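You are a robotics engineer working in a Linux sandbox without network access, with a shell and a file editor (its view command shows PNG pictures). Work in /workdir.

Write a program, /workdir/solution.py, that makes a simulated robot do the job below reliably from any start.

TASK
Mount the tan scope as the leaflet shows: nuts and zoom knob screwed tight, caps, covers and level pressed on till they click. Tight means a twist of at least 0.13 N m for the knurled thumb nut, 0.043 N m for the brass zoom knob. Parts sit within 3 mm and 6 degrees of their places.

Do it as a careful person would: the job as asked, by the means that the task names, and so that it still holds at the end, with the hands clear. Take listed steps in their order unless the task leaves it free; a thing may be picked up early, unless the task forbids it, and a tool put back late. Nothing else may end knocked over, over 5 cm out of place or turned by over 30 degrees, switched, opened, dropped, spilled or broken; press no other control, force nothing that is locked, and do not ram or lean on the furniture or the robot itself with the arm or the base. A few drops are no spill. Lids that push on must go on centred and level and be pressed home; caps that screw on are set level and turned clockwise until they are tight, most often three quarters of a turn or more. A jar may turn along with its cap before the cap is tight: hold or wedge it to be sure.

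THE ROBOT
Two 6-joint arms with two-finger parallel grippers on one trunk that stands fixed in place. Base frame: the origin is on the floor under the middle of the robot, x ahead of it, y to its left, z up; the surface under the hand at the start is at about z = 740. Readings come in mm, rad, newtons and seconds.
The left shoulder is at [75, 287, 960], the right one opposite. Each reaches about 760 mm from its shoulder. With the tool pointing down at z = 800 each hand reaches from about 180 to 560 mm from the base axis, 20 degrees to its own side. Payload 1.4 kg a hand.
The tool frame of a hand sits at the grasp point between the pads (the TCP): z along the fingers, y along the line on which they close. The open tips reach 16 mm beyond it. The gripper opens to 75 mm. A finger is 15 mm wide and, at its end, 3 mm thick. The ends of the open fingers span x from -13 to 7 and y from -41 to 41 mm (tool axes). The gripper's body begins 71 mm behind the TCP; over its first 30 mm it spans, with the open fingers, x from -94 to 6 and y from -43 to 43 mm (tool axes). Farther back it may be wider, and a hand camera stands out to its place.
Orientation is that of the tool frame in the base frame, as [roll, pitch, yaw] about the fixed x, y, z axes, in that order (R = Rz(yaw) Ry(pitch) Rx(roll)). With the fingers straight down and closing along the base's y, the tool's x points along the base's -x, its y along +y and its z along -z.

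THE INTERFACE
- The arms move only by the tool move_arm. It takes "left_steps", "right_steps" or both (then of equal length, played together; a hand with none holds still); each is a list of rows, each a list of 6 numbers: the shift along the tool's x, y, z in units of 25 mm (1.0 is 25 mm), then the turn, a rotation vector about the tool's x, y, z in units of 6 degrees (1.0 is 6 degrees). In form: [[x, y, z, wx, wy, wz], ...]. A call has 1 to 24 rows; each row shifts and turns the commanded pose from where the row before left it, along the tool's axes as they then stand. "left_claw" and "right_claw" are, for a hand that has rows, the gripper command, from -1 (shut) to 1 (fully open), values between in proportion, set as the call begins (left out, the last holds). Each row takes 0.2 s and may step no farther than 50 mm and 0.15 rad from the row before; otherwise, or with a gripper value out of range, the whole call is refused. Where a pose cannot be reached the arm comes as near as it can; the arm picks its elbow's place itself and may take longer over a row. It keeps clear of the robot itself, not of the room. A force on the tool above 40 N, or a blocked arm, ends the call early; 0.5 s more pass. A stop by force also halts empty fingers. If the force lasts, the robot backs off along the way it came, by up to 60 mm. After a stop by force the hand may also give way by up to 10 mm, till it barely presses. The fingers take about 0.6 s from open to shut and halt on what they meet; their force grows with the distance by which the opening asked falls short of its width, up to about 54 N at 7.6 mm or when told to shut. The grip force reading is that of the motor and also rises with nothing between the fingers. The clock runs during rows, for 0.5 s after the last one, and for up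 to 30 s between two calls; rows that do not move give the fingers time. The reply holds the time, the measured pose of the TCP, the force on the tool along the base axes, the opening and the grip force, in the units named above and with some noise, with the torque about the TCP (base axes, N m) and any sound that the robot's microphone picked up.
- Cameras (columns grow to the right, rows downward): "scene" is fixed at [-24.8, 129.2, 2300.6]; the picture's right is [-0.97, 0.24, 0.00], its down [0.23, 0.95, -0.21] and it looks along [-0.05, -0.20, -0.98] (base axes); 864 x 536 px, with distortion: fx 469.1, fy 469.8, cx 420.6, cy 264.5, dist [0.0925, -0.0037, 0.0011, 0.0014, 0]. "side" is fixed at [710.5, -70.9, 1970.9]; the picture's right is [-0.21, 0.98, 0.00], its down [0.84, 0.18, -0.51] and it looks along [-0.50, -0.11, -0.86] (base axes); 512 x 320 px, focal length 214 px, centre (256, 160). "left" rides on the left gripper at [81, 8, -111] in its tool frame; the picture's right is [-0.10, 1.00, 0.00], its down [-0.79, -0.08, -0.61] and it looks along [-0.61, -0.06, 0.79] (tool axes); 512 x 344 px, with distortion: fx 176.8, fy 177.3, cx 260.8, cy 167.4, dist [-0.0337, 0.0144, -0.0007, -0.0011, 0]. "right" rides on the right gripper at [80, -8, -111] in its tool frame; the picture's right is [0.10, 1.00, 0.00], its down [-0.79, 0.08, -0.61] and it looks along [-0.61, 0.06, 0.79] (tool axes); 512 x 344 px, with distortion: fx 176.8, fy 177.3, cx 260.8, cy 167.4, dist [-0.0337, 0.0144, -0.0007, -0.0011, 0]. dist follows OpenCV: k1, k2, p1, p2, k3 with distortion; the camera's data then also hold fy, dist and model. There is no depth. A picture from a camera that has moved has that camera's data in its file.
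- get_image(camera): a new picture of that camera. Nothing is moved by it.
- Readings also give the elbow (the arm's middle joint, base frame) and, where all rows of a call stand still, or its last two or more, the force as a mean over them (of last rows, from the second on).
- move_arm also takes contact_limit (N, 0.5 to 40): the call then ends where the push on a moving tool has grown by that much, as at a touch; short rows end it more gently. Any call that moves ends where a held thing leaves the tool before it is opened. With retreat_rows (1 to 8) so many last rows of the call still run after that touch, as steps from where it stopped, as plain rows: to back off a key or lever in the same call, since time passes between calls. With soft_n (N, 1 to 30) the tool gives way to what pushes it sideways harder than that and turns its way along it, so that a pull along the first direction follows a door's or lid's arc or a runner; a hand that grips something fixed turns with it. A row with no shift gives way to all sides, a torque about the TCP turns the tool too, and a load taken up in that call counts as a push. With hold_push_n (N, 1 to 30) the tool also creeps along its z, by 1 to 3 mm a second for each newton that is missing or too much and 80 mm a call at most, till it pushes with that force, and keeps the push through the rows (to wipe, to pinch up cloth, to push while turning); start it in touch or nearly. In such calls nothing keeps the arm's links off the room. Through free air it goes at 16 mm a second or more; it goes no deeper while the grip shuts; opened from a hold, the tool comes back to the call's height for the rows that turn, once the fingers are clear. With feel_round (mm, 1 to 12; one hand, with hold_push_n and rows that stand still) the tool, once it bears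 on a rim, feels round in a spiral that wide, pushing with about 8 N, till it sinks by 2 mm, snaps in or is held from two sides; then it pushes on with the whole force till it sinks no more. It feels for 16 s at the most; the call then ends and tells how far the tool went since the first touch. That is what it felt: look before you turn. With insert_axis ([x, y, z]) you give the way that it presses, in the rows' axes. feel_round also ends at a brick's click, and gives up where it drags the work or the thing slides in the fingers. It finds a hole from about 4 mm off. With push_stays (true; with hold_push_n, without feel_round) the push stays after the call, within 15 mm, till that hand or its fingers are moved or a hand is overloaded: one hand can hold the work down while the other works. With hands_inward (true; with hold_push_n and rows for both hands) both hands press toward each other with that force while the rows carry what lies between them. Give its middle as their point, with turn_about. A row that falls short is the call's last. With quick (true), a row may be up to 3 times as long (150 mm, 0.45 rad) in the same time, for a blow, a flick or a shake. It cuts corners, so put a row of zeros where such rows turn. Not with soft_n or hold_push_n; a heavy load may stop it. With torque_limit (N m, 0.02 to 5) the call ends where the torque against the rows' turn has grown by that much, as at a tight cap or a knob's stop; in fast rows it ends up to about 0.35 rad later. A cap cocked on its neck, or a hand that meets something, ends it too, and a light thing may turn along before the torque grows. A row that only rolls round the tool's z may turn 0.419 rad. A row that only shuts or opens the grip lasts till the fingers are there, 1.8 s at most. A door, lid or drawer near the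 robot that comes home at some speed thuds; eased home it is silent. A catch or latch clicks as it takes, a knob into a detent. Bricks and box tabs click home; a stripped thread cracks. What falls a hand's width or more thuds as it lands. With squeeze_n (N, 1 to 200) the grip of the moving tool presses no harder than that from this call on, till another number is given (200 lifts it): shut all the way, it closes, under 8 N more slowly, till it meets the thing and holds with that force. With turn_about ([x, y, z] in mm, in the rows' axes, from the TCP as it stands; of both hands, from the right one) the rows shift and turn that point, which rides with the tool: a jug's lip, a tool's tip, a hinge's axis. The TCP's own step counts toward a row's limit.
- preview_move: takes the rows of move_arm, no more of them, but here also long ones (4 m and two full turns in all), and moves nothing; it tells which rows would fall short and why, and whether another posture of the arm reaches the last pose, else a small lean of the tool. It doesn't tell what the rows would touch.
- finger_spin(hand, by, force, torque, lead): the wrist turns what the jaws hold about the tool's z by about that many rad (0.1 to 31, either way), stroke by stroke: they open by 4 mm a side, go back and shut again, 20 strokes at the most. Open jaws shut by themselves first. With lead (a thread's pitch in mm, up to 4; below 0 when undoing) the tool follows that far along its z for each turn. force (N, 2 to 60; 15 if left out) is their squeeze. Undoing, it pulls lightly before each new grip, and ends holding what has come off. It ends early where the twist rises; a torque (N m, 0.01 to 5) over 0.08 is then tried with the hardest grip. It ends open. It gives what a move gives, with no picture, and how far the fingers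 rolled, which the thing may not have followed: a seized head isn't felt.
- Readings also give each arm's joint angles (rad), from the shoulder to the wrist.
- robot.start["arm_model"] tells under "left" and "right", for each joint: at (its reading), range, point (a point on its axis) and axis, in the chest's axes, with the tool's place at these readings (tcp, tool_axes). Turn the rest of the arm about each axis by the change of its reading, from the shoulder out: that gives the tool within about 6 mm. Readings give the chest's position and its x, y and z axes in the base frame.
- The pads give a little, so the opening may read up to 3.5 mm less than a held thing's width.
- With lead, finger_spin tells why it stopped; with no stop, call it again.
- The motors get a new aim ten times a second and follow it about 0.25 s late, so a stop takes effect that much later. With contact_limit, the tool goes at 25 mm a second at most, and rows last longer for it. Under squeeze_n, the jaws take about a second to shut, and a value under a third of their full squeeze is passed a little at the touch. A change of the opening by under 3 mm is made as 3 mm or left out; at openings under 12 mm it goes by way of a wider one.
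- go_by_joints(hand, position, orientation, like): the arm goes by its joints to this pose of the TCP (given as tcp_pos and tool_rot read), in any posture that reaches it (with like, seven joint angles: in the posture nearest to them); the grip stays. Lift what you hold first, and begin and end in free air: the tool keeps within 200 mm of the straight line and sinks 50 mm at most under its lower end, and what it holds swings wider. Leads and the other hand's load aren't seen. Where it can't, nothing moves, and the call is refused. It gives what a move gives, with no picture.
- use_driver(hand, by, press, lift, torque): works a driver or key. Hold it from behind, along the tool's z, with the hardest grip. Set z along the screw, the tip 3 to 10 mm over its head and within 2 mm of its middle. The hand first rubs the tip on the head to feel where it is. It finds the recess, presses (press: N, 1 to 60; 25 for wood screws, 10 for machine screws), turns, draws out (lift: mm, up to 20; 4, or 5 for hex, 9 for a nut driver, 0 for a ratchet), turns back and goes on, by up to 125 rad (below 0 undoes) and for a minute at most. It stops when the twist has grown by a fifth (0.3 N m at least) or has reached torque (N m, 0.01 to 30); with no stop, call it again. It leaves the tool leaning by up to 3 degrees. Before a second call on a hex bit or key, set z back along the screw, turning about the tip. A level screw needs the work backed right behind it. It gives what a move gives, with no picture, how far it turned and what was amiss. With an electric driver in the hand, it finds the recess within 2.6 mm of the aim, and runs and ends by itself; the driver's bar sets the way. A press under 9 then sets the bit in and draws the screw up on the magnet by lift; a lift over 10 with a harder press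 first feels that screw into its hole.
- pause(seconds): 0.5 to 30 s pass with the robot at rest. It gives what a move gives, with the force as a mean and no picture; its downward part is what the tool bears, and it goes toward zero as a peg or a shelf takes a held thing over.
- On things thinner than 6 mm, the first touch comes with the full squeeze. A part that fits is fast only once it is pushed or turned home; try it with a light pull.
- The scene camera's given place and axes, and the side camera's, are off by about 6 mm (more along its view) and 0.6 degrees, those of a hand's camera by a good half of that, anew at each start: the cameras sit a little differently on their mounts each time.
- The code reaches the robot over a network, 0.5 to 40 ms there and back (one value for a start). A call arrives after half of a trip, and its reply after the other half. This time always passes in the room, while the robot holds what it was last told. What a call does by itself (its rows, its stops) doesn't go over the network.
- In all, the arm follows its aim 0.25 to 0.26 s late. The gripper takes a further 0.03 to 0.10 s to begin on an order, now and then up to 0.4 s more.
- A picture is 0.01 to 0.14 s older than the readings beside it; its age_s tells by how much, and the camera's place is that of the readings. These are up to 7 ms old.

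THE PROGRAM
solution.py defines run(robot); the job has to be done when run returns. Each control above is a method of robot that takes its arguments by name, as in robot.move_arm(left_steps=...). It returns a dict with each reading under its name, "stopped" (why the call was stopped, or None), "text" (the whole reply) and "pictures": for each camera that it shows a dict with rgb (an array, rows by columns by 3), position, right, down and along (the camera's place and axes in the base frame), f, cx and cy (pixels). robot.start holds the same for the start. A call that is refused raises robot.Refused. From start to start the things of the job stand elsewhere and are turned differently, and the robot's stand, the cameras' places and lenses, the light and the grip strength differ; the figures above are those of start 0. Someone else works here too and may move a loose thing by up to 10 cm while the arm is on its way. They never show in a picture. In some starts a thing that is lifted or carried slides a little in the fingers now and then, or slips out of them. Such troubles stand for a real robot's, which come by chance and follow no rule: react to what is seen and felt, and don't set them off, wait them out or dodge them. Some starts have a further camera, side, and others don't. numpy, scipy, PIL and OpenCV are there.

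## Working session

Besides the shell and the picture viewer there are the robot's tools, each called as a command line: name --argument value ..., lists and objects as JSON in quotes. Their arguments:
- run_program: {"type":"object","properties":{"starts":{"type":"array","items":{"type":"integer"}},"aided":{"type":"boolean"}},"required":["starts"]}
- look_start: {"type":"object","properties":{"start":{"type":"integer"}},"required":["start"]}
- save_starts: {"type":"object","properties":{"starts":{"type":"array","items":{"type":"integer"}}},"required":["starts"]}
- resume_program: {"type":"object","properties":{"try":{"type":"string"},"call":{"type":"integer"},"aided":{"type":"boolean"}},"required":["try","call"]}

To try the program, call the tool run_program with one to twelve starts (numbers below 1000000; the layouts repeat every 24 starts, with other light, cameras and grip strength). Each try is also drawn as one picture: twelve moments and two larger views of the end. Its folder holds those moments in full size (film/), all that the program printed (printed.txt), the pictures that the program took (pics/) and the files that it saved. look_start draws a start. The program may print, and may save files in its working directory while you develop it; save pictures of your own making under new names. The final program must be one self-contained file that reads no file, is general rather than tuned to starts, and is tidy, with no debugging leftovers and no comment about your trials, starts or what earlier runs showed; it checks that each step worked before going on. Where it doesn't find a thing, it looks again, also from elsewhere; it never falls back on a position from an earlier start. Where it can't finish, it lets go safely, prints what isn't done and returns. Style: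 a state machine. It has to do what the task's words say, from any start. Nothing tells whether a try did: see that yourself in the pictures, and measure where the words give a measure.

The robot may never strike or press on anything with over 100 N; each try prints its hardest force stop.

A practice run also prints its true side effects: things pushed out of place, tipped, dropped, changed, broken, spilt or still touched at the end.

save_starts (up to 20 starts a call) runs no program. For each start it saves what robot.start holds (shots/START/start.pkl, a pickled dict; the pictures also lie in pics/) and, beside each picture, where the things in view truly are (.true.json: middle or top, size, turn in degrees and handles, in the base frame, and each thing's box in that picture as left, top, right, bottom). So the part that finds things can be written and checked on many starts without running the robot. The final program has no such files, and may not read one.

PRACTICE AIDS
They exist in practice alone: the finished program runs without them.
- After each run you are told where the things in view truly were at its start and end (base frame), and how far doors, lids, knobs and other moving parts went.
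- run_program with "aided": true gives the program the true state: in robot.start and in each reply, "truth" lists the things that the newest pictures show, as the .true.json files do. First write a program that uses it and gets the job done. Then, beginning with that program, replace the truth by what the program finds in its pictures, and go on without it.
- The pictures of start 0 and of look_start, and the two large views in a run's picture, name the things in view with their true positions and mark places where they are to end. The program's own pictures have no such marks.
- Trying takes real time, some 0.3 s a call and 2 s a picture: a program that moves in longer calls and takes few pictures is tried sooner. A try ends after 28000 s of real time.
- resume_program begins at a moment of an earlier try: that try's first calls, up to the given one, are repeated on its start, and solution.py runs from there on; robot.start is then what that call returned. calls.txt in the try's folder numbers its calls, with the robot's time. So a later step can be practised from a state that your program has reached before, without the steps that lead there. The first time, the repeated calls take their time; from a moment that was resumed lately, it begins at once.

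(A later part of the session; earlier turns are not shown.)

```bash
cd /workdir; g(){ grep -E "$2" runs/026_start$1/log.txt | sed -E 's/array//g; s/ +/ /g; s/\[ /[/g; s/ \]/]/g' | cut -c1-${3:-170}; }; echo 0; g 0 'discover|plan |EVENT| ! |confirm.*False' | head -8; echo 9;  g 9 'discover|plan | ! |confirm.*False' | head -12; echo 4; awk '/STATE choose level/{f=1} f' runs/026_start4/log.txt | grep -E 'discover|plan | ! |confirm|held|fingers' | sed -E 's/ +/ /g' | cut -c1-180 | head -24; echo 8; awk '/STATE choose small cap/{f=1} f' runs/026_start8/log.txt | grep -E 'discover|plan | ! |confirm|held|fingers|STATE|judge' | sed -E 's/ +/ /g' | cut -c1-180 | head -34
```

```text
0
 discover 4 False ['plain strap'] 33.6s | BAD nut at [138. -88. 10.] d50 tilt 90/90; BAD level at [158. -420. 5.] d9 tilt 7/0; miss nut[121 -135]; miss plain strap[157 -9
 discover 3 False ['plain strap'] 3.9s | []
 discover 4 False ['plain strap'] 4.7s | []
 discover 4 False ['plain strap'] 2.6s | []
 discover 4 False ['plain strap'] 2.3s | []
 discover 4 False ['plain strap'] 2.4s | []
 discover 4 True [] 2.0s | ['bel [-204.7 -222. -3.3] true [157 -93 6] y-99 t13']
 plan red strap [12. -145. 0.] right Site cost 1.8 (0.0 0.3 0.2) w 19.6 take z,x [-0. -0. -1.] [-1. -0.04 0.] leave [-0. 0. -1.] [0.48 -0.88 -0.] 1.2s
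9
 discover 4 False ['plain strap'] 16.6s | miss plain strap[179 -442]
 discover 3 False ['plain strap'] 0.5s | []
 discover 4 False ['plain strap'] 1.3s | []
 discover 4 False ['plain strap'] 0.9s | []
 discover 4 False ['plain strap'] 0.3s | []
 discover 4 False ['plain strap'] 1.6s | []
 discover 4 False ['plain strap'] 0.5s | []
 discover 4 False ['plain strap'] 0.7s | []
 discover 4 True [] 0.6s | ['bel [188.8 -478.3 -1.9] true [179 -442 -2] y1 t90']
 plan scope [110. 217. 35.] left Seat cost 1.2 (0.2 0.6 0.5) w 48.4 take z,x [0.02 -0.17 -0.99] [0.03 0.98 -0.17] leave [-0.01 -0.17 -0.98] [0.03 0.98 -0.17] 2.2s
 plan red strap [-105. -258. 0.] right Seat cost 1.3 (0.0 0.2 1.1) w 19.6 take z,x [-0.01 0. -1.] [-0.6 0.8 0.] leave [-0. -0. -1.] [-1. 0.03 0.] 0.1s
 discover 2 False ['plain strap'] 0.7s | []
4
 fingers 1114 72.0 -> 72.0 0.1
 discover 2 True [] 0.7s | ['bel [ 176.1 -331.6 -4.4] true [ 175 -329 -4] y28 t90']
 fingers 1122 75.0 -> 74.9 0.0
 discover 2 True [] 0.6s | ['bel [ 176. -330.5 -4.3] true [ 175 -329 -4] y28 t90']
 plan level [ 168. -336. -4.] right Site cost 17.4 (1.1 11.8 4.6) w 29.2 take z,x [ 0.39 0.3 -0.87] [-0.7 -0.51 -0.49] leave [ 0.23 0.44 -0.87] [-0.44 -0.75 -0.49] 1.2s
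 fingers 1138 0 -> 29.0 57.9
 held [0.5 0.1 -0.6|-0.3 0.2 -0.1] bel [ 172.6 -331. 20.8] true [ 172 -330 20] y-5 t91
 held [0.7 0.1 -0.4|-0.4 -0.2 -0.2] bel [ 58.4 -242.1 37.1] true [ 59 -241 36] y84 t91
 held [0.8 0.1 -0.5|-0.5 -0.5 -0.2] bel [ 60.7 -241.2 17.2] true [ 61 -239 16] y82 t91
 held [0.9 0.1 -0.5|-0.6 -0.6 -0.3] bel [ 60.5 -240.6 16.7] true [ 61 -239 16] y78 t91
 fingers 1159 42.2 -> 42.0 0.0
 confirm level True True bel [ 60.6 -240.6 7.7] true [ 61 -240 8] y-121 t90 0.3s
 plan level [ 55. -249. 8.] right Site cost 5.4 (1.1 2.3 2.0) w 29.2 take z,x [ 0.12 0.22 -0.97] [-0.51 -0.82 -0.26] leave [ 0.21 -0.13 -0.97] [-0.84 0.48 -0.25] 1.2s
 confirm level True True bel [ 60.4 -240.7 7.8] true [ 61 -240 8] y-121 t90 0.3s
 fingers 1167 0 -> 29.0 57.7
 held [0.0 0.0 -0.7|-0.1 1.5 -0.1] bel [ 59.6 -240.7 35.7] true [ 60 -240 35] y3 t90
 held [0.1 0.0 -1.1|-0.1 2.4 -0.2] bel [ 60.1 -225. 41. ] true [ 61 -224 40] y149 t89
 held [0.3 0.0 -1.4|-0.1 2.7 -0.2] bel [ 59.7 -225.1 17.7] true [ 61 -224 17] y139 t88
 fingers 1182 42.2 -> 41.8 0.0
 confirm level True True bel [ 60.7 -224.7 7.8] true [ 61 -224 8] y149 t90 0.2s
 plan level [ 52. -220. 8.] right Site cost 3.2 (1.1 1.1 1.1) w 29.2 take z,x [-0.01 0. -1. ] [-0.87 0.49 0.01] leave [-0.01 0. -1. ] [-0.51 0.86 0.01] 1.2s
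 confirm level True True bel [ 60.7 -224.9 7.9] true [ 61 -224 8] y149 t90 0.2s
 fingers 1190 0 -> 29.0 57.8
 held [0.3 0.0 -0.9|0.2 -2.2 0.1] bel [ 59.7 -225.3 37.2] true [ 60 -224 37] y4 t90
8
STATE choose small cap call 899 t 1266 cpu 92
 plan small cap [-71. 282. 15.] left Site cost 2.1 (0.6 0.6 0.9) w 28 take z,x [-0.01 0.01 -1. ] [-1. -0.01 0.01] leave [ 0.01 -0.09 -1. ] [-0.97 -0.26 0.01] 1.3s
STATE approach small cap call 899 t 1266 cpu 93
 judge small cap [-71. 282. 15.] tilt 89 q0.82 s0.64 m679*
 judge small cap [-68. 282. 10.] tilt 0 q0.85 s0.48 m676*
 judge small cap [-67. 282. 8.] tilt 6 q0.86 s0.50 m543*
 judge small cap [-68. 282. 10.] tilt 180 q0.85 s0.42 m544*
 judge small cap [-68. 282. 9.] tilt 174 q0.85 s0.42 m503*
 judge small cap [-71. 282. 14.] tilt 90 q0.83 s0.67 m698*
 judge small cap [-70. 282. 12.] tilt 87 q0.83 s0.69 m655*
 confirm small cap True True bel [-71.2 282.3 14.7] true [-70 281 14] y-89 t90 0.3s
STATE grasp small cap call 902 t 1273 cpu 93
 fingers 907 0 -> 26.9 56.0
 held [-0.1 -0.0 -0.9|-0.0 1.4 -0.0] bel [-71.3 281.8 43.1] true [-70 281 43] y-89 t90
STATE set_aside small cap call 909 t 1279 cpu 94
 held [-0.2 -0.1 -0.8|-0.0 1.7 -0.1] bel [ 15.8 271.4 44. ] true [ 16 270 43] y-75 t92
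 held [-0.3 -0.1 -0.6|-0.0 1.8 -0.1] bel [ 15.4 270.2 24.7] true [ 16 269 24] y-75 t92
 fingers 928 41.0 -> 40.8 0.1
 judge small cap [ 16. 267. 14.] tilt 89 q0.86 s0.55 m696*
 judge small cap [ 19. 267. 10.] tilt 0 q0.84 s0.34 m624*
 judge small cap [ 20. 266. 9.] tilt 17 q0.86 s0.46 m552*
 judge small cap [ 16. 267. 14.] tilt 90 q0.86 s0.51 m671*
 judge small cap [ 17. 267. 13.] tilt 93 q0.87 s0.52 m626*
 judge small cap [ 16. 267. 14.] tilt 90 q0.86 s0.55 m695*
 judge small cap [ 17. 267. 13.] tilt 88 q0.87 s0.56 m649*
 confirm small cap True True bel [ 16.1 266.6 14. ] true [ 16 265 14] y-75 t90 0.3s
STATE choose small cap call 930 t 1296 cpu 95
 plan small cap [ 16. 267. 14.] left Site cost 2.1 (0.0 1.0 1.1) w 28 take z,x [ 0.01 -0.09 -1. ] [-0.96 -0.27 0.01] leave [ 0.01 -0.09 -1. ] [-0.97 -0.25 0.01] 1.4s
STATE approach small cap call 930 t 1296 cpu 96
 judge small cap [ 16. 266. 14.] tilt 89 q0.88 s0.64 m772*
 judge small cap [ 19. 266. 10.] tilt 0 q0.86 s0.41 m692*
 judge small cap [ 19. 266. 9.] tilt 5 q0.88 s0.43 m556*
 judge small cap [ 16. 266. 14.] tilt 90 q0.88 s0.60 m738*
 judge small cap [ 17. 266. 13.] tilt 93 q0.88 s0.61 m691*
```

```bash
cd /workdir; wc -l src/*; ls dev runs | head -120
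```

```text
   108 src/a_geom.py
   229 src/b_mesh.py
   157 src/c_shapes.py
   347 src/d_vision.py
   105 src/e_kinematics.py
   160 src/f_belief.py
   178 src/g_arm.py
   206 src/h_world.py
   255 src/i_search.py
   365 src/j_plan.py
    98 src/k_kit.py
   245 src/l_skills.py
   447 src/m_job.py
  2900 total
dev:
P.pkl
all.py
ba.py
c1.py
cfg.py
colours.py
e1.py
e2.py
e3.py
e4.py
errm.py
f.sh
fake.py
fitall.py
fitfinger.py
harness.py
lg.sh
lib0.py
mk.sh
mont.py
ov.py
ovv.py
pm.py
show.py
sub.py
t1.py
t10.py
t11.py
t12.py
t13.py
t14.py
t15.py
t16.py
t17.py
t18.py
t2.py
t3.py
t4.py
t5.py
t6.py
t7.py
t8.py
t9.py
tr.py
wrap.py
x1.py
x10.py
x2.py
x3.py
x4.py
x5.py
x6.py
x7.py
x8.py
x9.py
xlib.py
zoom.py

runs:
002_start1
004_start0
005_start7
006_start5
007_start16
007_start2
007_start9
008_start1
009_start1
010_start1
011_start1
012_start1
013_start1
014_start1
015_start1
016_start1
017_start1
018_start1
019_start1
020_start1
021_start1
021_start2
021_start7
022_start1
023_start1
023_start2
023_start7
023_start8
024_start1
025_start0
025_start1
025_start2
025_start3
026_start0
026_start1
026_start10
026_start11
026_start2
026_start3
026_start4
026_start5
026_start6
026_start7
026_start8
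026_start9
```

```bash
cd /workdir; cat src/l_skills.py
```

```text
# ---------------------------------------------------------------------------
# Working in touch: guiding a part home, holding the work, and screwing a part down
# ---------------------------------------------------------------------------

class Descent:
    """Takes the part in a hand straight down to a frame that is fixed to a host; above 'entry' it
    is in free air. The hand keeps to one line, which is drawn anew only by 'aim' and 'stay'."""

    def __init__(self, world, arm, host, frame, up, entry):
        self.world, self.arm, self.part, self.host, self.entry = world, arm, arm.held, host, entry
        self.rest = inverse(host.pose) @ frame
        self.axes = host.pose[:3, :3].T @ align(Z, up)
        self.eyes, self.twist = [arm], 0.0
        self.aim(np.zeros(2))

    def aim(self, aside):
        self.line = shifted(self.rest, self.axes[:, :2] @ aside) @ inverse(self.part.local)

    def stay(self):
        self.line, self.twist = inverse(self.host.pose) @ self.arm.tool, 0.0

    def offset_at(self, tool):
        """Where the part is, sideways and up from its rest, for a tool pose in the host's frame."""
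        return (apply(tool, self.part.local[:3, 3]) - self.rest[:3, 3]) @ self.axes

    @property
    def offset(self):
        return self.offset_at(inverse(self.host.pose) @ self.arm.tool)

    @property
    def height(self):
        return self.offset[2]

    def tool(self, height):
        twist = self.rest @ pose(rotation=rot(Z, -self.twist)) @ inverse(self.rest)
        return self.host.pose @ twist @ shifted(self.line, self.axes[:, 2] * (height - self.offset_at(self.line)[2]))

    def look(self):
        """Looks with each camera that is at hand; False if none of them makes out the part."""
        if not self.arm.grips():
            raise Trouble("the %s slipped out" % self.part.kind)
        return any([self.world.look(arm, [self.host]).fits[self.part].good for arm in self.eyes])

    def hover(self, height, aside=np.zeros(2)):
        """Holds the part at a height and looks, till the pictures agree."""
        self.aim(aside)
        for _ in range(4):
            self.arm.settle(self.tool(height), 1.2)
            self.look()
            self.aim(aside)
            if self.arm.miss(self.tool(height)) < 1.5:
                break
        if self.arm.settle(self.tool(height), 0.6, 5) > 4:
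            raise Trouble("the %s can't be brought over its place" % self.part.kind)

    def command(self, height, force=0.0):
        up = self.host.pose[:3, :3] @ self.axes[:, 2]
        self.arm.drive([self.arm.command_for(self.tool(height), -force * up)], step=4)
        if not self.arm.grips():
            raise Trouble("the %s slipped out" % self.part.kind)
        if self.arm.fell_short:
            raise Trouble("the %s arm has no room" % self.arm.side)

    def slide(self, goal):
        """Moves the part up or down by small steps; False if it is held back."""
        start = self.height
        for target in np.linspace(start, goal, math.ceil(abs(goal - start) / 2.5) + 1)[1:]:
            self.command(target)
            if abs(self.height - target) > 5:
                return False
            if min(self.height, target) > self.entry + 1.5:
                self.arm.trim += 0.5 * twist_between(self.arm.tool, self.tool(target))
        return True

    def push(self, force):
        self.command(max(self.height - 1, -2), force)

    def relax(self):
        """Takes the strain out of the arm, and leaves the part just touching."""
        self.line = shifted(self.line, self.axes[:, :2] @ (self.offset - self.offset_at(self.line))[:2])
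        self.command(self.height - 1)
        self.arm.hand.loosen(PLAY)
        self.world.jig.loosen(spreads((0.5, 0.5, 0), (0, 0, 0.2)))

    def withdraw(self):
        """Lifts the part straight up from wherever it has got to."""
        self.stay()
        self.slide(max(self.entry + 5, self.height + 3))

    def clicked(self):
        return any(word in sound for sound in self.world.heard for word in ("snap", "click"))

    def press(self):
        """Pushes ever harder, till the part clicks or the work gives way."""
        for force in range(7, 32, 3):
            if not self.clicked() and self.height > -3 - 0.25 * force:
                self.push(force)
        self.relax()

    def screw_in(self, degrees):
        for self.twist in np.linspace(0, degrees, 4)[1:]:
            self.command(self.height - 3)

    def is_fast(self):
        """Whether the part resists a light pull; if it doesn't, it is drawn out."""
        if self.slide(self.height + 12):
            return False
        self.relax()
        return True

    def enter(self, step, drop):
        """One attempt to put a step's part on; after a miss it is lifted clear again."""
        self.world.heard.clear()
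        self.slide(drop if step.falls else drop - 7)
        if self.height > step.inside - 2 and not self.clicked():
            self.push(5)
        if not (step.snaps and self.height < 3):
            self.relax()
            self.look()
        inside = drop - 5 < self.height < step.inside and norm(self.offset[:2]) < step.play
        if step.snaps and (inside or self.height < 3):
            self.press()
            inside = self.clicked() or self.is_fast()
        elif inside and step.twist:
            self.screw_in(step.twist)
            inside = self.is_fast()
        if not inside:
            self.withdraw()
        return inside


class Brace:
    """The free hand's shut fingertips bear down on the work, so that it can neither slide nor tip."""

    def __init__(self, world, arm, tool):
        self.world, self.arm, self.touch = world, arm, inverse(world.jig.pose) @ tool

    def tool(self, height):
        return shifted(self.world.jig.pose @ self.touch, height * Z)

    def bear_down(self):
        arm = self.arm
        for height in (16, 7):
            self.world.look(arm)
            arm.settle(self.tool(height), 1.5, 3)
        for height, force in ((0, 0), (-1, 5), (-1, 11), (-1, 18)):
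            arm.drive([arm.command_for(self.tool(height), -force * Z)], step=4)
            if arm.miss(self.tool(0)) > 7:
                raise Trouble("the %s hand finds no hold on the work" % arm.side)

    def lift(self):
        self.arm.drive([self.arm.command_for(self.tool(height)) for height in (0, 5, BACK_OFF)], step=5)


class Turning:
    """Screws a part down stroke by stroke, with the fingertips round its head."""

    def __init__(self, world, part, host, step):
        self.world, self.part, self.host, self.seat, self.thread = world, part, host, step.seat, step.thread
        self.turned = 360 * (self.thread.loose - np.clip(self.height, 0, self.thread.loose)) / PITCH
        clearance = Clearance(world, [part])
        options = [self.longest_stroke(clearance, arm, lean, depth)
                   for arm in world.arms for lean in (0, 10, -10, 20, -20, 30, -30) for depth in (7.2, 5.5)]
        _, self.arm, self.grip, self.first, self.last = max(options, key=lambda option: option[0])
        if self.first - self.last < 40:
            raise Trouble("no room to turn the %s" % part.kind)
        self.yaw = (self.first + self.last) / 2

    @property
    def height(self):
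        return apply(inverse(self.host.pose @ self.seat), self.part.pose[:3, 3])[2]

    def longest_stroke(self, clearance, arm, lean, depth):
        """A merit, the arm, the grip, and the first and last yaw of a clockwise stroke.
        The fingertips reach 'depth' below the top of the part when it is home."""
        grip = grip_at((0, 0, self.thread.top - depth + 5.7), Y, rot(Y, lean) @ -Z, self.thread.width, 9, play=8)
        tools = self.host.pose @ self.seat @ pose(np.zeros((36, 3)), spun(Z, np.arange(0, 360, 10) * DEG)) @ grip.local
        reach = np.maximum(reach_cost(arm, tools), reach_cost(arm, tools + pose(BACK_OFF * Z) - pose()) / 2)
        usable = (reach < 1.5) & (crowding(arm, tools, grip.opening) < 1.8)
        good = [free and clearance.of_hand(grip.hulls, tool) > 2 for free, tool in zip(usable, tools)]
        count, start = max((len(list(itertools.takewhile(bool, np.roll(good, -start)))), start) for start in range(36))
        spare = max(count - 21, 0) / 2
        merit = min(count, 21) - abs(lean) / 4 + spare / 4 + depth
        return merit, arm, grip, 10 * (start + count - 1 - spare), 10 * (start + spare)

    def tool(self, yaw, above=0.0):
        return self.host.pose @ self.seat @ pose((0, 0, above), rot(Z, yaw)) @ self.grip.local

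    def swing(self, yaw, pace, **options):
        """Rolls the hand about the part, 'pace' degrees a row; False if the twist stopped it."""
        shares = np.linspace(0, 1, min(math.ceil(abs(yaw - self.yaw) / pace) + 2, 24) + 1)[1:]
        yaws = self.yaw + (yaw - self.yaw) * (shares / 2 + (1 - np.cos(np.pi * shares)) / 4)
        arrived = self.arm.drive([self.arm.command_for(self.tool(between)) for between in yaws], **options)
        middle = (self.yaw + yaw) / 2
        self.yaw = middle + twist_between(self.tool(middle), self.arm.tool)[5] / DEG
        if self.arm.fell_short:
            raise Trouble("the %s arm has no room for its stroke" % self.arm.side)
        return arrived

    def look(self):
        self.world.jig.loosen(spreads((0.7, 0.7, 0), (0, 0, 0.4)))
        self.world.look(self.arm, [self.host])

    def stroke(self, firm, look):
        """Takes a new grip and turns. Gives whether the twist ended it, and how far it went."""
        arm, middle = self.arm, (self.first + self.last) / 2
        start, end = (middle + 20, middle - 20) if firm else (self.first, self.last)
        self.swing(start, 20, quick=True)
        if look:
            self.look()
        if arm.settle(self.tool(start), 1.5, 3) > 5:
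            raise Trouble("the fingers can't get round the %s" % self.part.kind)
        width = arm.fingers(0, squeeze_n=200 if firm else 12)
        if abs(width - self.thread.width + 0.7) > 3:
            self.part.found = width > 4
            raise Trouble("the fingers missed the %s" % self.part.kind)
        self.yaw = start
        if firm:
            stopped = not self.swing(end, 2, torque_limit=self.thread.firm)
        else:
            stopped = not self.swing(end, 15, torque_limit=self.thread.snug, quick=True)
        arm.fingers(self.grip.opening)
        self.turned += start - self.yaw
        self.part.local = self.seat @ pose((0, 0, max(self.thread.loose - PITCH * self.turned / 360, 0)))
        return stopped, start - self.yaw

    def tighten(self):
        """Runs the part down with a light grip, then makes firm strokes till two of them hardly turn it."""
        expected = 360 * self.thread.loose / PITCH
        firm, short_strokes = False, 0
        for count in itertools.count(1):
            stopped, gain = self.stroke(firm, count % 4 == 0 or firm and not short_strokes)
            short_strokes = short_strokes + 1 if firm and stopped and gain < 15 else 0
            if short_strokes == 2:
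                break
            if self.turned > 2.2 * expected or count > 120:
                raise Trouble("the %s doesn't get tight" % self.part.kind)
            firm = stopped or not firm and self.turned > 1.2 * expected
        self.arm.glide(self.tool(self.yaw, BACK_OFF), 8)
        self.part.loosen(spreads((0.3, 0.3, 2), 0.5))
        self.look()
        if self.turned < 0.75 * expected and self.height > 1.5:
            raise Trouble("the %s stopped short of its seat" % self.part.kind)
```

```bash
cd /workdir; cat src/m_job.py
```

```text
# ---------------------------------------------------------------------------
# The job
# ---------------------------------------------------------------------------

# Places in the board's frame to look at.
OVERVIEWS = [(x, y, 0) for y in (230, -230) for x in (-70, 110)]
CLOSE_VIEWS = [(x, y, 0) for y in (-370, -80, 80, 370) for x in (170, 20, -130)]
# Offsets to try when a part lands on the rim of its seat.
AIMS = [np.zeros(2)] * 3 + [rot(Z, 137.5 * k)[:2, 0] * 0.75 * math.sqrt(k) for k in range(1, 9)]
MOST_TROUBLES = 10


class Job:
    """The state machine: each state is a method that gives the next one."""

    def __init__(self, robot):
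        self.robot, self.world = robot, World(robot)
        self.todo, self.mounted = list(STEPS), {}
        self.views, self.found_again, self.cleared, self.layings = [], [], [], []
        self.arm = self.world.arms[0]
        self.part = self.move = self.descent = self.drop = self.brace = None
        self.troubles = self.inspections = 0

    def run(self, state=None):
        state = state or self.find_board
        while state and self.troubles < MOST_TROUBLES + 6:
            try:
                state = state()
            except (Trouble, self.robot.Refused) as trouble:
                print("Trouble:", trouble)
                self.troubles += 1
                self.arm.mishaps.append(self.arm.tool)
                state = self.recover if self.troubles < MOST_TROUBLES + 3 else self.finish
        for step in self.todo:
            print("Not done:", step.name)

    # Helpers

    @property
    def helper(self):
        return self.world.other(self.arm)

    def host_of(self, step):
        return self.world.jig if step.host == "jig" else self.world.part(step.host)

    def seat_of(self, step):
        """Where a step's part is to go, once its host has been mounted."""
        before = [other for other in self.todo if other.kind == step.host]
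        return (self.seat_of(before[0]) if before else self.host_of(step).pose) @ step.seat

    def to_come(self, steps):
        """The shapes and poses that some steps will add to the work."""
        return [(SHAPES[step.kind], self.seat_of(step)) for step in steps]

    def loose_parts(self):
        return [part for part in self.world.parts if part.found and part not in self.mounted.values()]

    def ways(self, part):
        return [(arm, grip) for arm in self.world.arms for grip in grips_of(part.kind)]

    def sweep(self, arm, tool, opening=None):
        try:
            path = route(self.world, arm, tool, arm.hand.opening if opening is None else opening)
            if len(path) > 1 and not arm.sweep(path, opening=opening):
                raise Trouble("the %s arm was stopped on its way" % arm.side)
        except Trouble:
            if not arm.held or arm.grips():
                arm.mishaps.append(tool)
            raise

    def park(self, arm):
        tool = pose((270, 450 * arm.sign, 1010), hand_axes(20 * arm.sign, 10))
        try:
            if arm.miss(tool) > 50:
                self.sweep(arm, tool)
        except Trouble:
            self.retreat(arm)
            self.sweep(arm, tool)

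    def travel(self, arm, tool, opening=None):
        """Parks the other arm and takes this one to a pose."""
        self.arm = arm
        self.park(self.helper)
        self.sweep(arm, tool, opening)

    def retreat(self, arm):
        """Draws an empty hand back along its fingers, or else upward."""
        ways = [arm.tool @ pose((0, 0, -BACK_OFF)), shifted(arm.tool, BACK_OFF * Z)]
        costs = reach_cost(arm, np.array(ways)) + crowding(arm, np.array(ways), arm.hand.opening)
        arm.glide(ways[int(np.isinf(costs[0]))], 8)

    def dismiss_helper(self):
        if self.brace:
            self.brace.lift()
        self.brace = None
        self.park(self.helper)

    def view_of(self, points, distance, watch=(), across=None):
        """A view of some points, as a list: it is empty where no hand can get there."""
        found = vantage(self.world, self.world.arms, points, distance, watch, across)
        if not found:
            return []
        self.travel(*found, WIDEST)
        return [self.world.look(self.arm, watch)]

    def view_of_place(self, place, distance):
        return self.view_of(apply(self.world.board.pose, [place]) + 10 * Z, distance)

    def sight_of(self, arm, part):
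        return unit(apply(part.pose, part.mesh.centre) - arm.camera.pose[:3, 3])

    def grip_tool(self, back):
        take = self.move.take
        frame = self.part.mesh.nearest_spin(self.part.pose, take.frame)
        return frame @ inverse(take.frame) @ take.tool @ pose((0, 0, -back))

    def held_grip(self):
        """The planned grip, with the part as it really sits in the fingers."""
        grip = self.move.grip
        return Grip(inverse(self.part.local), grip.point, grip.width, play=grip.opening - grip.width)

    def let_go(self, host, local, spread):
        self.arm.fingers(self.move.grip.opening)
        self.arm.part_with()
        self.descent = None
        self.part.set(host, local, spread)
        self.retreat(self.arm)

    def lose(self, part):
        part.hand_to(self.world.board)
        part.found = False
        self.mounted = {step: other for step, other in self.mounted.items() if other is not part}

    def is_at(self, part, frame):
        return norm(part.pose[:3, 3] - frame[:3, 3]) < 2.4 and part.mesh.turn_between(part.pose, frame) < 5

    # Finding things

    def find_board(self):
        world = self.world
        pictures = [Picture(self.robot.start["pictures"][arm.side]) for arm in world.arms]
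        for lean in (0, 15, -15, 0):
            if world.locate_board(pictures):
                for arm, picture in zip(world.arms, pictures):
                    world.look(arm, picture=picture)
                return self.search
            for arm in world.arms:
                arm.sweep(joint_path([arm.links.joints, arm.joints_for(pose((300, 190 * arm.sign, 1080), hand_axes(0, lean)))]))
            pictures = [arm.picture() for arm in world.arms]
        print("The work board is nowhere to be seen.")
        return None

    def searches(self):
        """Ever more views: of a lost part's place from two sides, of the whole board, and of its parts from close by."""
        world, views, self.views = self.world, self.views, []
        lost = [part for part in world.missing() if part.parent]
        if len(lost) == 1:
            marks = marks_of(lost[0].mesh, lost[0].pose)
            marks[:, 2] -= max(marks[:, 2].min() - world.board.pose[2, 3] - 10, 0) * (lost[0].kind != "scope")
            views += self.view_of(marks, 230)
            views += self.view_of(marks, 230, across=unit(marks.mean(0) - self.arm.camera.pose[:3, 3]))
            yield views
        views = [view for place in OVERVIEWS for view in self.view_of_place(place, 280)]
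        yield views
        close = []
        for place in CLOSE_VIEWS:
            close = close[-1:] + self.view_of_place(place, 220)
            yield close + sorted(views, key=lambda view: norm(inverse(view.eye)[:3, 3] - place))[:2]

    def search(self):
        world = self.world
        before = {part: world.on_board(part) for part in world.missing() if part.parent}
        if not any(discover(world, views) for views in self.searches()):
            print("Not found:", ", ".join(part.kind for part in world.missing()))
            self.troubles += 3
        self.found_again = [part for part, local in before.items()
                            if part.found and norm(world.on_board(part)[:3, 3] - local[:3, 3]) < 6]
        return self.choose

    # Planning

    def choose(self):
        if self.troubles >= MOST_TROUBLES:
            return self.finish
        if not self.todo:
            return self.inspect
        step = self.todo[0]
        if step in self.mounted:
            return self.tighten
        if not any(part.kind == step.kind for part in self.loose_parts()):
            return self.search
        plan = step.kind == "scope" and self.plan_clearing() or self.plan_step(step)
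        if not plan:
            for part in self.loose_parts():
                part.found = part.kind != step.kind
            raise Trouble("no way to take the %s to its place" % step.kind)
        self.part, self.move = plan
        return self.approach

    def stops_for(self, part):
        """Free places for a part that the finished work leaves free too."""
        steps = [step for step in self.todo if step.kind != part.kind and step.kind in ("scope", "big cover", "small cover")]
        return free_sites(self.world, part, Clearance(self.world, [part], self.to_come(steps * (part.kind != "scope"))))

    def plan_step(self, step):
        """A part and a move for a step. One that lies awkwardly may first be laid down somewhere better."""
        seat, plan, bound = self.seat_of(step), None, 30.0
        clearances = {part: Clearance(self.world, [part]) for part in self.loose_parts() if part.kind == step.kind}
        seats = {part: Seat(clearance, step, seat) for part, clearance in clearances.items()}
        for part, clearance in clearances.items():
            move = plan_move(self.ways(part), Source(clearance, part), seats[part], bound)
            if move:
                plan, bound = (part, move), move.cost
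        movable = [part for part in clearances if self.layings.count(part) < 5]
        for part in movable:
            if bound > (16 if step.kind == "scope" else 9):
                source = Source(clearances[part], part, askew=True)
                move = plan_detour(self.ways(part), source, self.stops_for(part), seats[part], bound - 3)
                if move:
                    plan, bound = (part, move), move.cost + 3
        for part in movable:
            if not plan:
                source = Source(clearances[part], part, askew=True)
                move = plan_nearer(self.ways(part), source, self.stops_for(part), part.mesh, seat)
                plan = move and (part, move)
        return plan

    def plan_clearing(self):
        """A part and a move for it, if it would be hard to get at when its turn comes."""
        world, scope = self.world, self.world.part("scope")
        for part in self.loose_parts():
            if part is not scope and part not in self.cleared + self.layings:
                own = next(step for step in self.todo if step.kind == part.kind)
                later = Clearance(world, [part, scope], self.to_come(self.todo[:self.todo.index(own)]))
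                ways, source = self.ways(part), Source(Clearance(world, [part]), part, askew=True)
                cost = least_cost(ways, Source(later, part, askew=True), 30)
                if cost > 6 and least_cost(ways, source, 30) < cost - 3:
                    move = plan_detour(ways, source, self.stops_for(part), Seat(later, own, self.seat_of(own)), 30)
                    if move:
                        return part, move
                self.cleared.append(part)
        return None

    # Taking a part

    def approach(self):
        world, part, arm = self.world, self.part, self.move.arm
        planned = world.on_board(part)
        self.travel(arm, self.grip_tool(BACK_OFF), self.move.grip.opening)
        view = world.look(arm, [part])
        there, self.found_again = part in self.found_again or confirm(world, view, part), []
        now = world.on_board(part)
        if there and norm(now[:3, 3] - planned[:3, 3]) < 4 and part.mesh.turn_between(now, planned) < 9:
            return self.grasp
        self.troubles += 0.5
        if there:
            return self.choose
        self.views, part.found = [view], False
        return self.search

    def grasp(self):
        world, part, arm, grip = self.world, self.part, self.arm, self.move.grip
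        arm.settle(self.grip_tool(13), 3, 2)
        world.look(arm, [part])
        arm.glide(self.grip_tool(0), 6)
        if arm.miss(self.grip_tool(0)) > 6 or arm.settle(self.grip_tool(0)) > 4:
            part.found = False
            raise Trouble("the fingers can't get round the %s" % part.kind)
        if not -4 < arm.fingers(0, squeeze_n=200) - grip.width < 2.5:
            part.found = False
            raise Trouble("the fingers missed the %s" % part.kind)
        arm.pick_up(part, grip)
        arm.glide(shifted(arm.tool, BACK_OFF * Z), 8)
        if not arm.grips():
            raise Trouble("the %s slipped out" % part.kind)
        world.look(arm)
        return self.carry if isinstance(self.move.site, Seat) else self.set_aside

    def set_aside(self):
        """Lays the held part down on a free spot."""
        world, part, arm, grip = self.world, self.part, self.arm, self.held_grip()
        stance = not isinstance(self.move.site, Seat) and self.move.site.stance(arm, grip)
        if not stance:
            stances = [site.stance(arm, grip) for site in self.stops_for(part)]
            stance = min(filter(None, stances), key=lambda stance: stance.cost, default=self.move.take)
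        descent = Descent(world, arm, world.board, stance.frame, Z, 15 if part.kind == "scope" else 3)
        self.travel(arm, descent.tool(BACK_OFF))
        self.descent = descent
        descent.look()
        descent.hover(descent.entry + 7)
        descent.slide(-8)
        descent.relax()
        self.let_go(world.board, descent.rest, LYING)
        self.layings.append(part)
        view = world.look(arm, [part])
        if confirm(world, view, part):
            return self.choose
        self.views, part.found = [view], False
        return self.search

    # Mounting it

    def carry(self):
        world, arm, step = self.world, self.arm, self.todo[0]
        seat = self.seat_of(step)
        site = Seat(Clearance(world, [self.part]), step, seat)
        stance = site.stance(arm, self.held_grip())
        if not stance:
            if travel_between(self.part.local, inverse(self.move.grip.local)) > 15 or arm.mishaps:
                return self.set_aside
            site, stance = self.move.site, self.move.leave
        self.drop = site.drop_of(stance)
        frame = self.part.mesh.nearest_spin(seat, stance.frame)
        descent = Descent(world, arm, self.host_of(step), frame, seat[:3, 2], step.entry)
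        self.travel(arm, descent.tool(step.entry + 15))
        self.descent = descent
        descent.look()
        return self.assist

    def assist(self):
        """The free hand holds the work down where it could slide, and else watches from another side."""
        world, step, helper = self.world, self.todo[0], self.helper
        home = self.descent.tool(self.drop)
        others = [self.arm.balls_at(tool, self.move.grip.opening) for tool in [home] + self.move.site.passages(home)]
        for _ in range(3):
            try:
                tool = step.braces and brace_pose(world, helper, apply(world.jig.pose, step.braces), others)
                if isinstance(tool, np.ndarray):
                    self.sweep(helper, shifted(tool, BACK_OFF * Z), 0)
                    self.brace = Brace(world, helper, tool)
                    self.brace.bear_down()
                    break
                seated = (self.part.mesh, home @ self.part.local)
                found = vantage(world, [helper], marks_of(*seated), 210, [self.part],
                                self.sight_of(self.arm, self.part), others, [seated])
                if found:
                    self.sweep(*found, WIDEST)
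                    self.descent.eyes.append(helper)
                break
            except Trouble as trouble:
                print("Trouble:", trouble)
                helper.mishaps.append(helper.tool)
                self.dismiss_helper()
        return self.insert

    def insert(self):
        step, descent = self.todo[0], self.descent
        for aim in AIMS:
            if norm(aim) < step.play - 0.4:
                descent.hover(step.entry + 5, aim)
                if descent.enter(step, self.drop):
                    return self.release
        raise Trouble("the %s doesn't go on" % step.name)

    def release(self):
        """Lets go. A part that hasn't been felt to hold has to be seen in its place."""
        step, part, descent = self.todo[0], self.part, self.descent
        host, local = descent.host, descent.rest @ pose((0, 0, self.drop if step.thread else 0))
        self.let_go(host, local, spreads(1.5, 2.5))
        views = [self.world.look(arm, [part]) for arm in descent.eyes]
        self.dismiss_helper()
        if not (step.snaps or step.twist):
            if not any(view.fits[part].good for view in views):
                views += self.view_of(marks_of(part.mesh, part.pose), 200, [part])
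            if not any(view.fits[part].good for view in views) or not self.is_at(part, host.pose @ local):
                self.views = views[-1:]
                self.lose(part)
                raise Trouble("the %s doesn't sit right" % step.name)
        self.mounted[step] = part
        if step.kind != "scope":
            part.set(host, local, spreads(0.5, 1))
        return self.tighten if step.thread else self.next_step

    def tighten(self):
        world, step = self.world, self.todo[0]
        self.part = self.mounted[step]
        turning = Turning(world, self.part, self.host_of(step), step)
        arm = turning.arm
        self.travel(arm, turning.tool(turning.yaw, BACK_OFF), turning.grip.opening)
        world.look(arm)
        arm.settle(turning.tool(turning.yaw, 18), 3, 2)
        world.look(arm)
        arm.glide(turning.tool(turning.yaw), 6)
        arm.settle(turning.tool(turning.yaw))
        turning.tighten()
        return self.next_step

    def next_step(self):
        self.todo.pop(0)
        self.troubles = 0
        for arm in self.world.arms:
            arm.mishaps.clear()
        return self.choose

    # Ending, and mending

    def inspect(self):
        """Looks the work over from both ends. A part that has come off is put on again."""
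        self.inspections += 1
        views = []
        for end in (1, -1):
            marks = apply(self.world.jig.pose, [(0, 60 * end, 100), (0, 150 * end, 90)])
            views += self.view_of(marks, 220, list(self.mounted.values()))
        for step, part in list(self.mounted.items()):
            fits = [view.fits[part] for view in views if view.fits[part].amount > 40]
            if step.snaps and fits and max(fit.share for fit in fits) < 0.15:
                self.lose(part)
                self.todo.append(step)
            elif not self.is_at(part, self.seat_of(step)):
                print("Seems out of place:", step.name)
        return self.choose if self.todo and self.inspections < 3 else self.finish

    def recover(self):
        """Gets the hands clear, and goes on from what can be seen and felt."""
        world, arm, descent = self.world, self.arm, self.descent
        self.descent = None
        if arm.held and arm.grips():
            if descent:
                descent.withdraw()
            self.dismiss_helper()
            return self.set_aside
        if arm.held:
            # What falls may knock other parts about.
            for part in [part for part in self.loose_parts() if part is arm.held or arm.held.kind == "scope"]:
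                self.lose(part)
            arm.part_with()
        for part in world.missing():
            if part.parent:
                self.lose(part)
        arm.command = arm.links.reading
        arm.fingers(min(arm.hand.opening + 12, WIDEST))
        self.retreat(arm)
        world.look(arm)
        self.dismiss_helper()
        return self.search if world.missing() and self.troubles < MOST_TROUBLES else self.choose

    def finish(self):
        """Sets down whatever is still held, and parks both arms."""
        if self.arm.held:
            self.arm.glide(shifted(self.arm.tool, Z * (TABLE_TOP - self.arm.tool[2, 3])), contact_limit=8)
            self.let_go(self.world.board, self.world.on_board(self.part), PROPPED)
        self.dismiss_helper()
        self.park(self.arm)


def run(robot):
    Job(robot).run()
```

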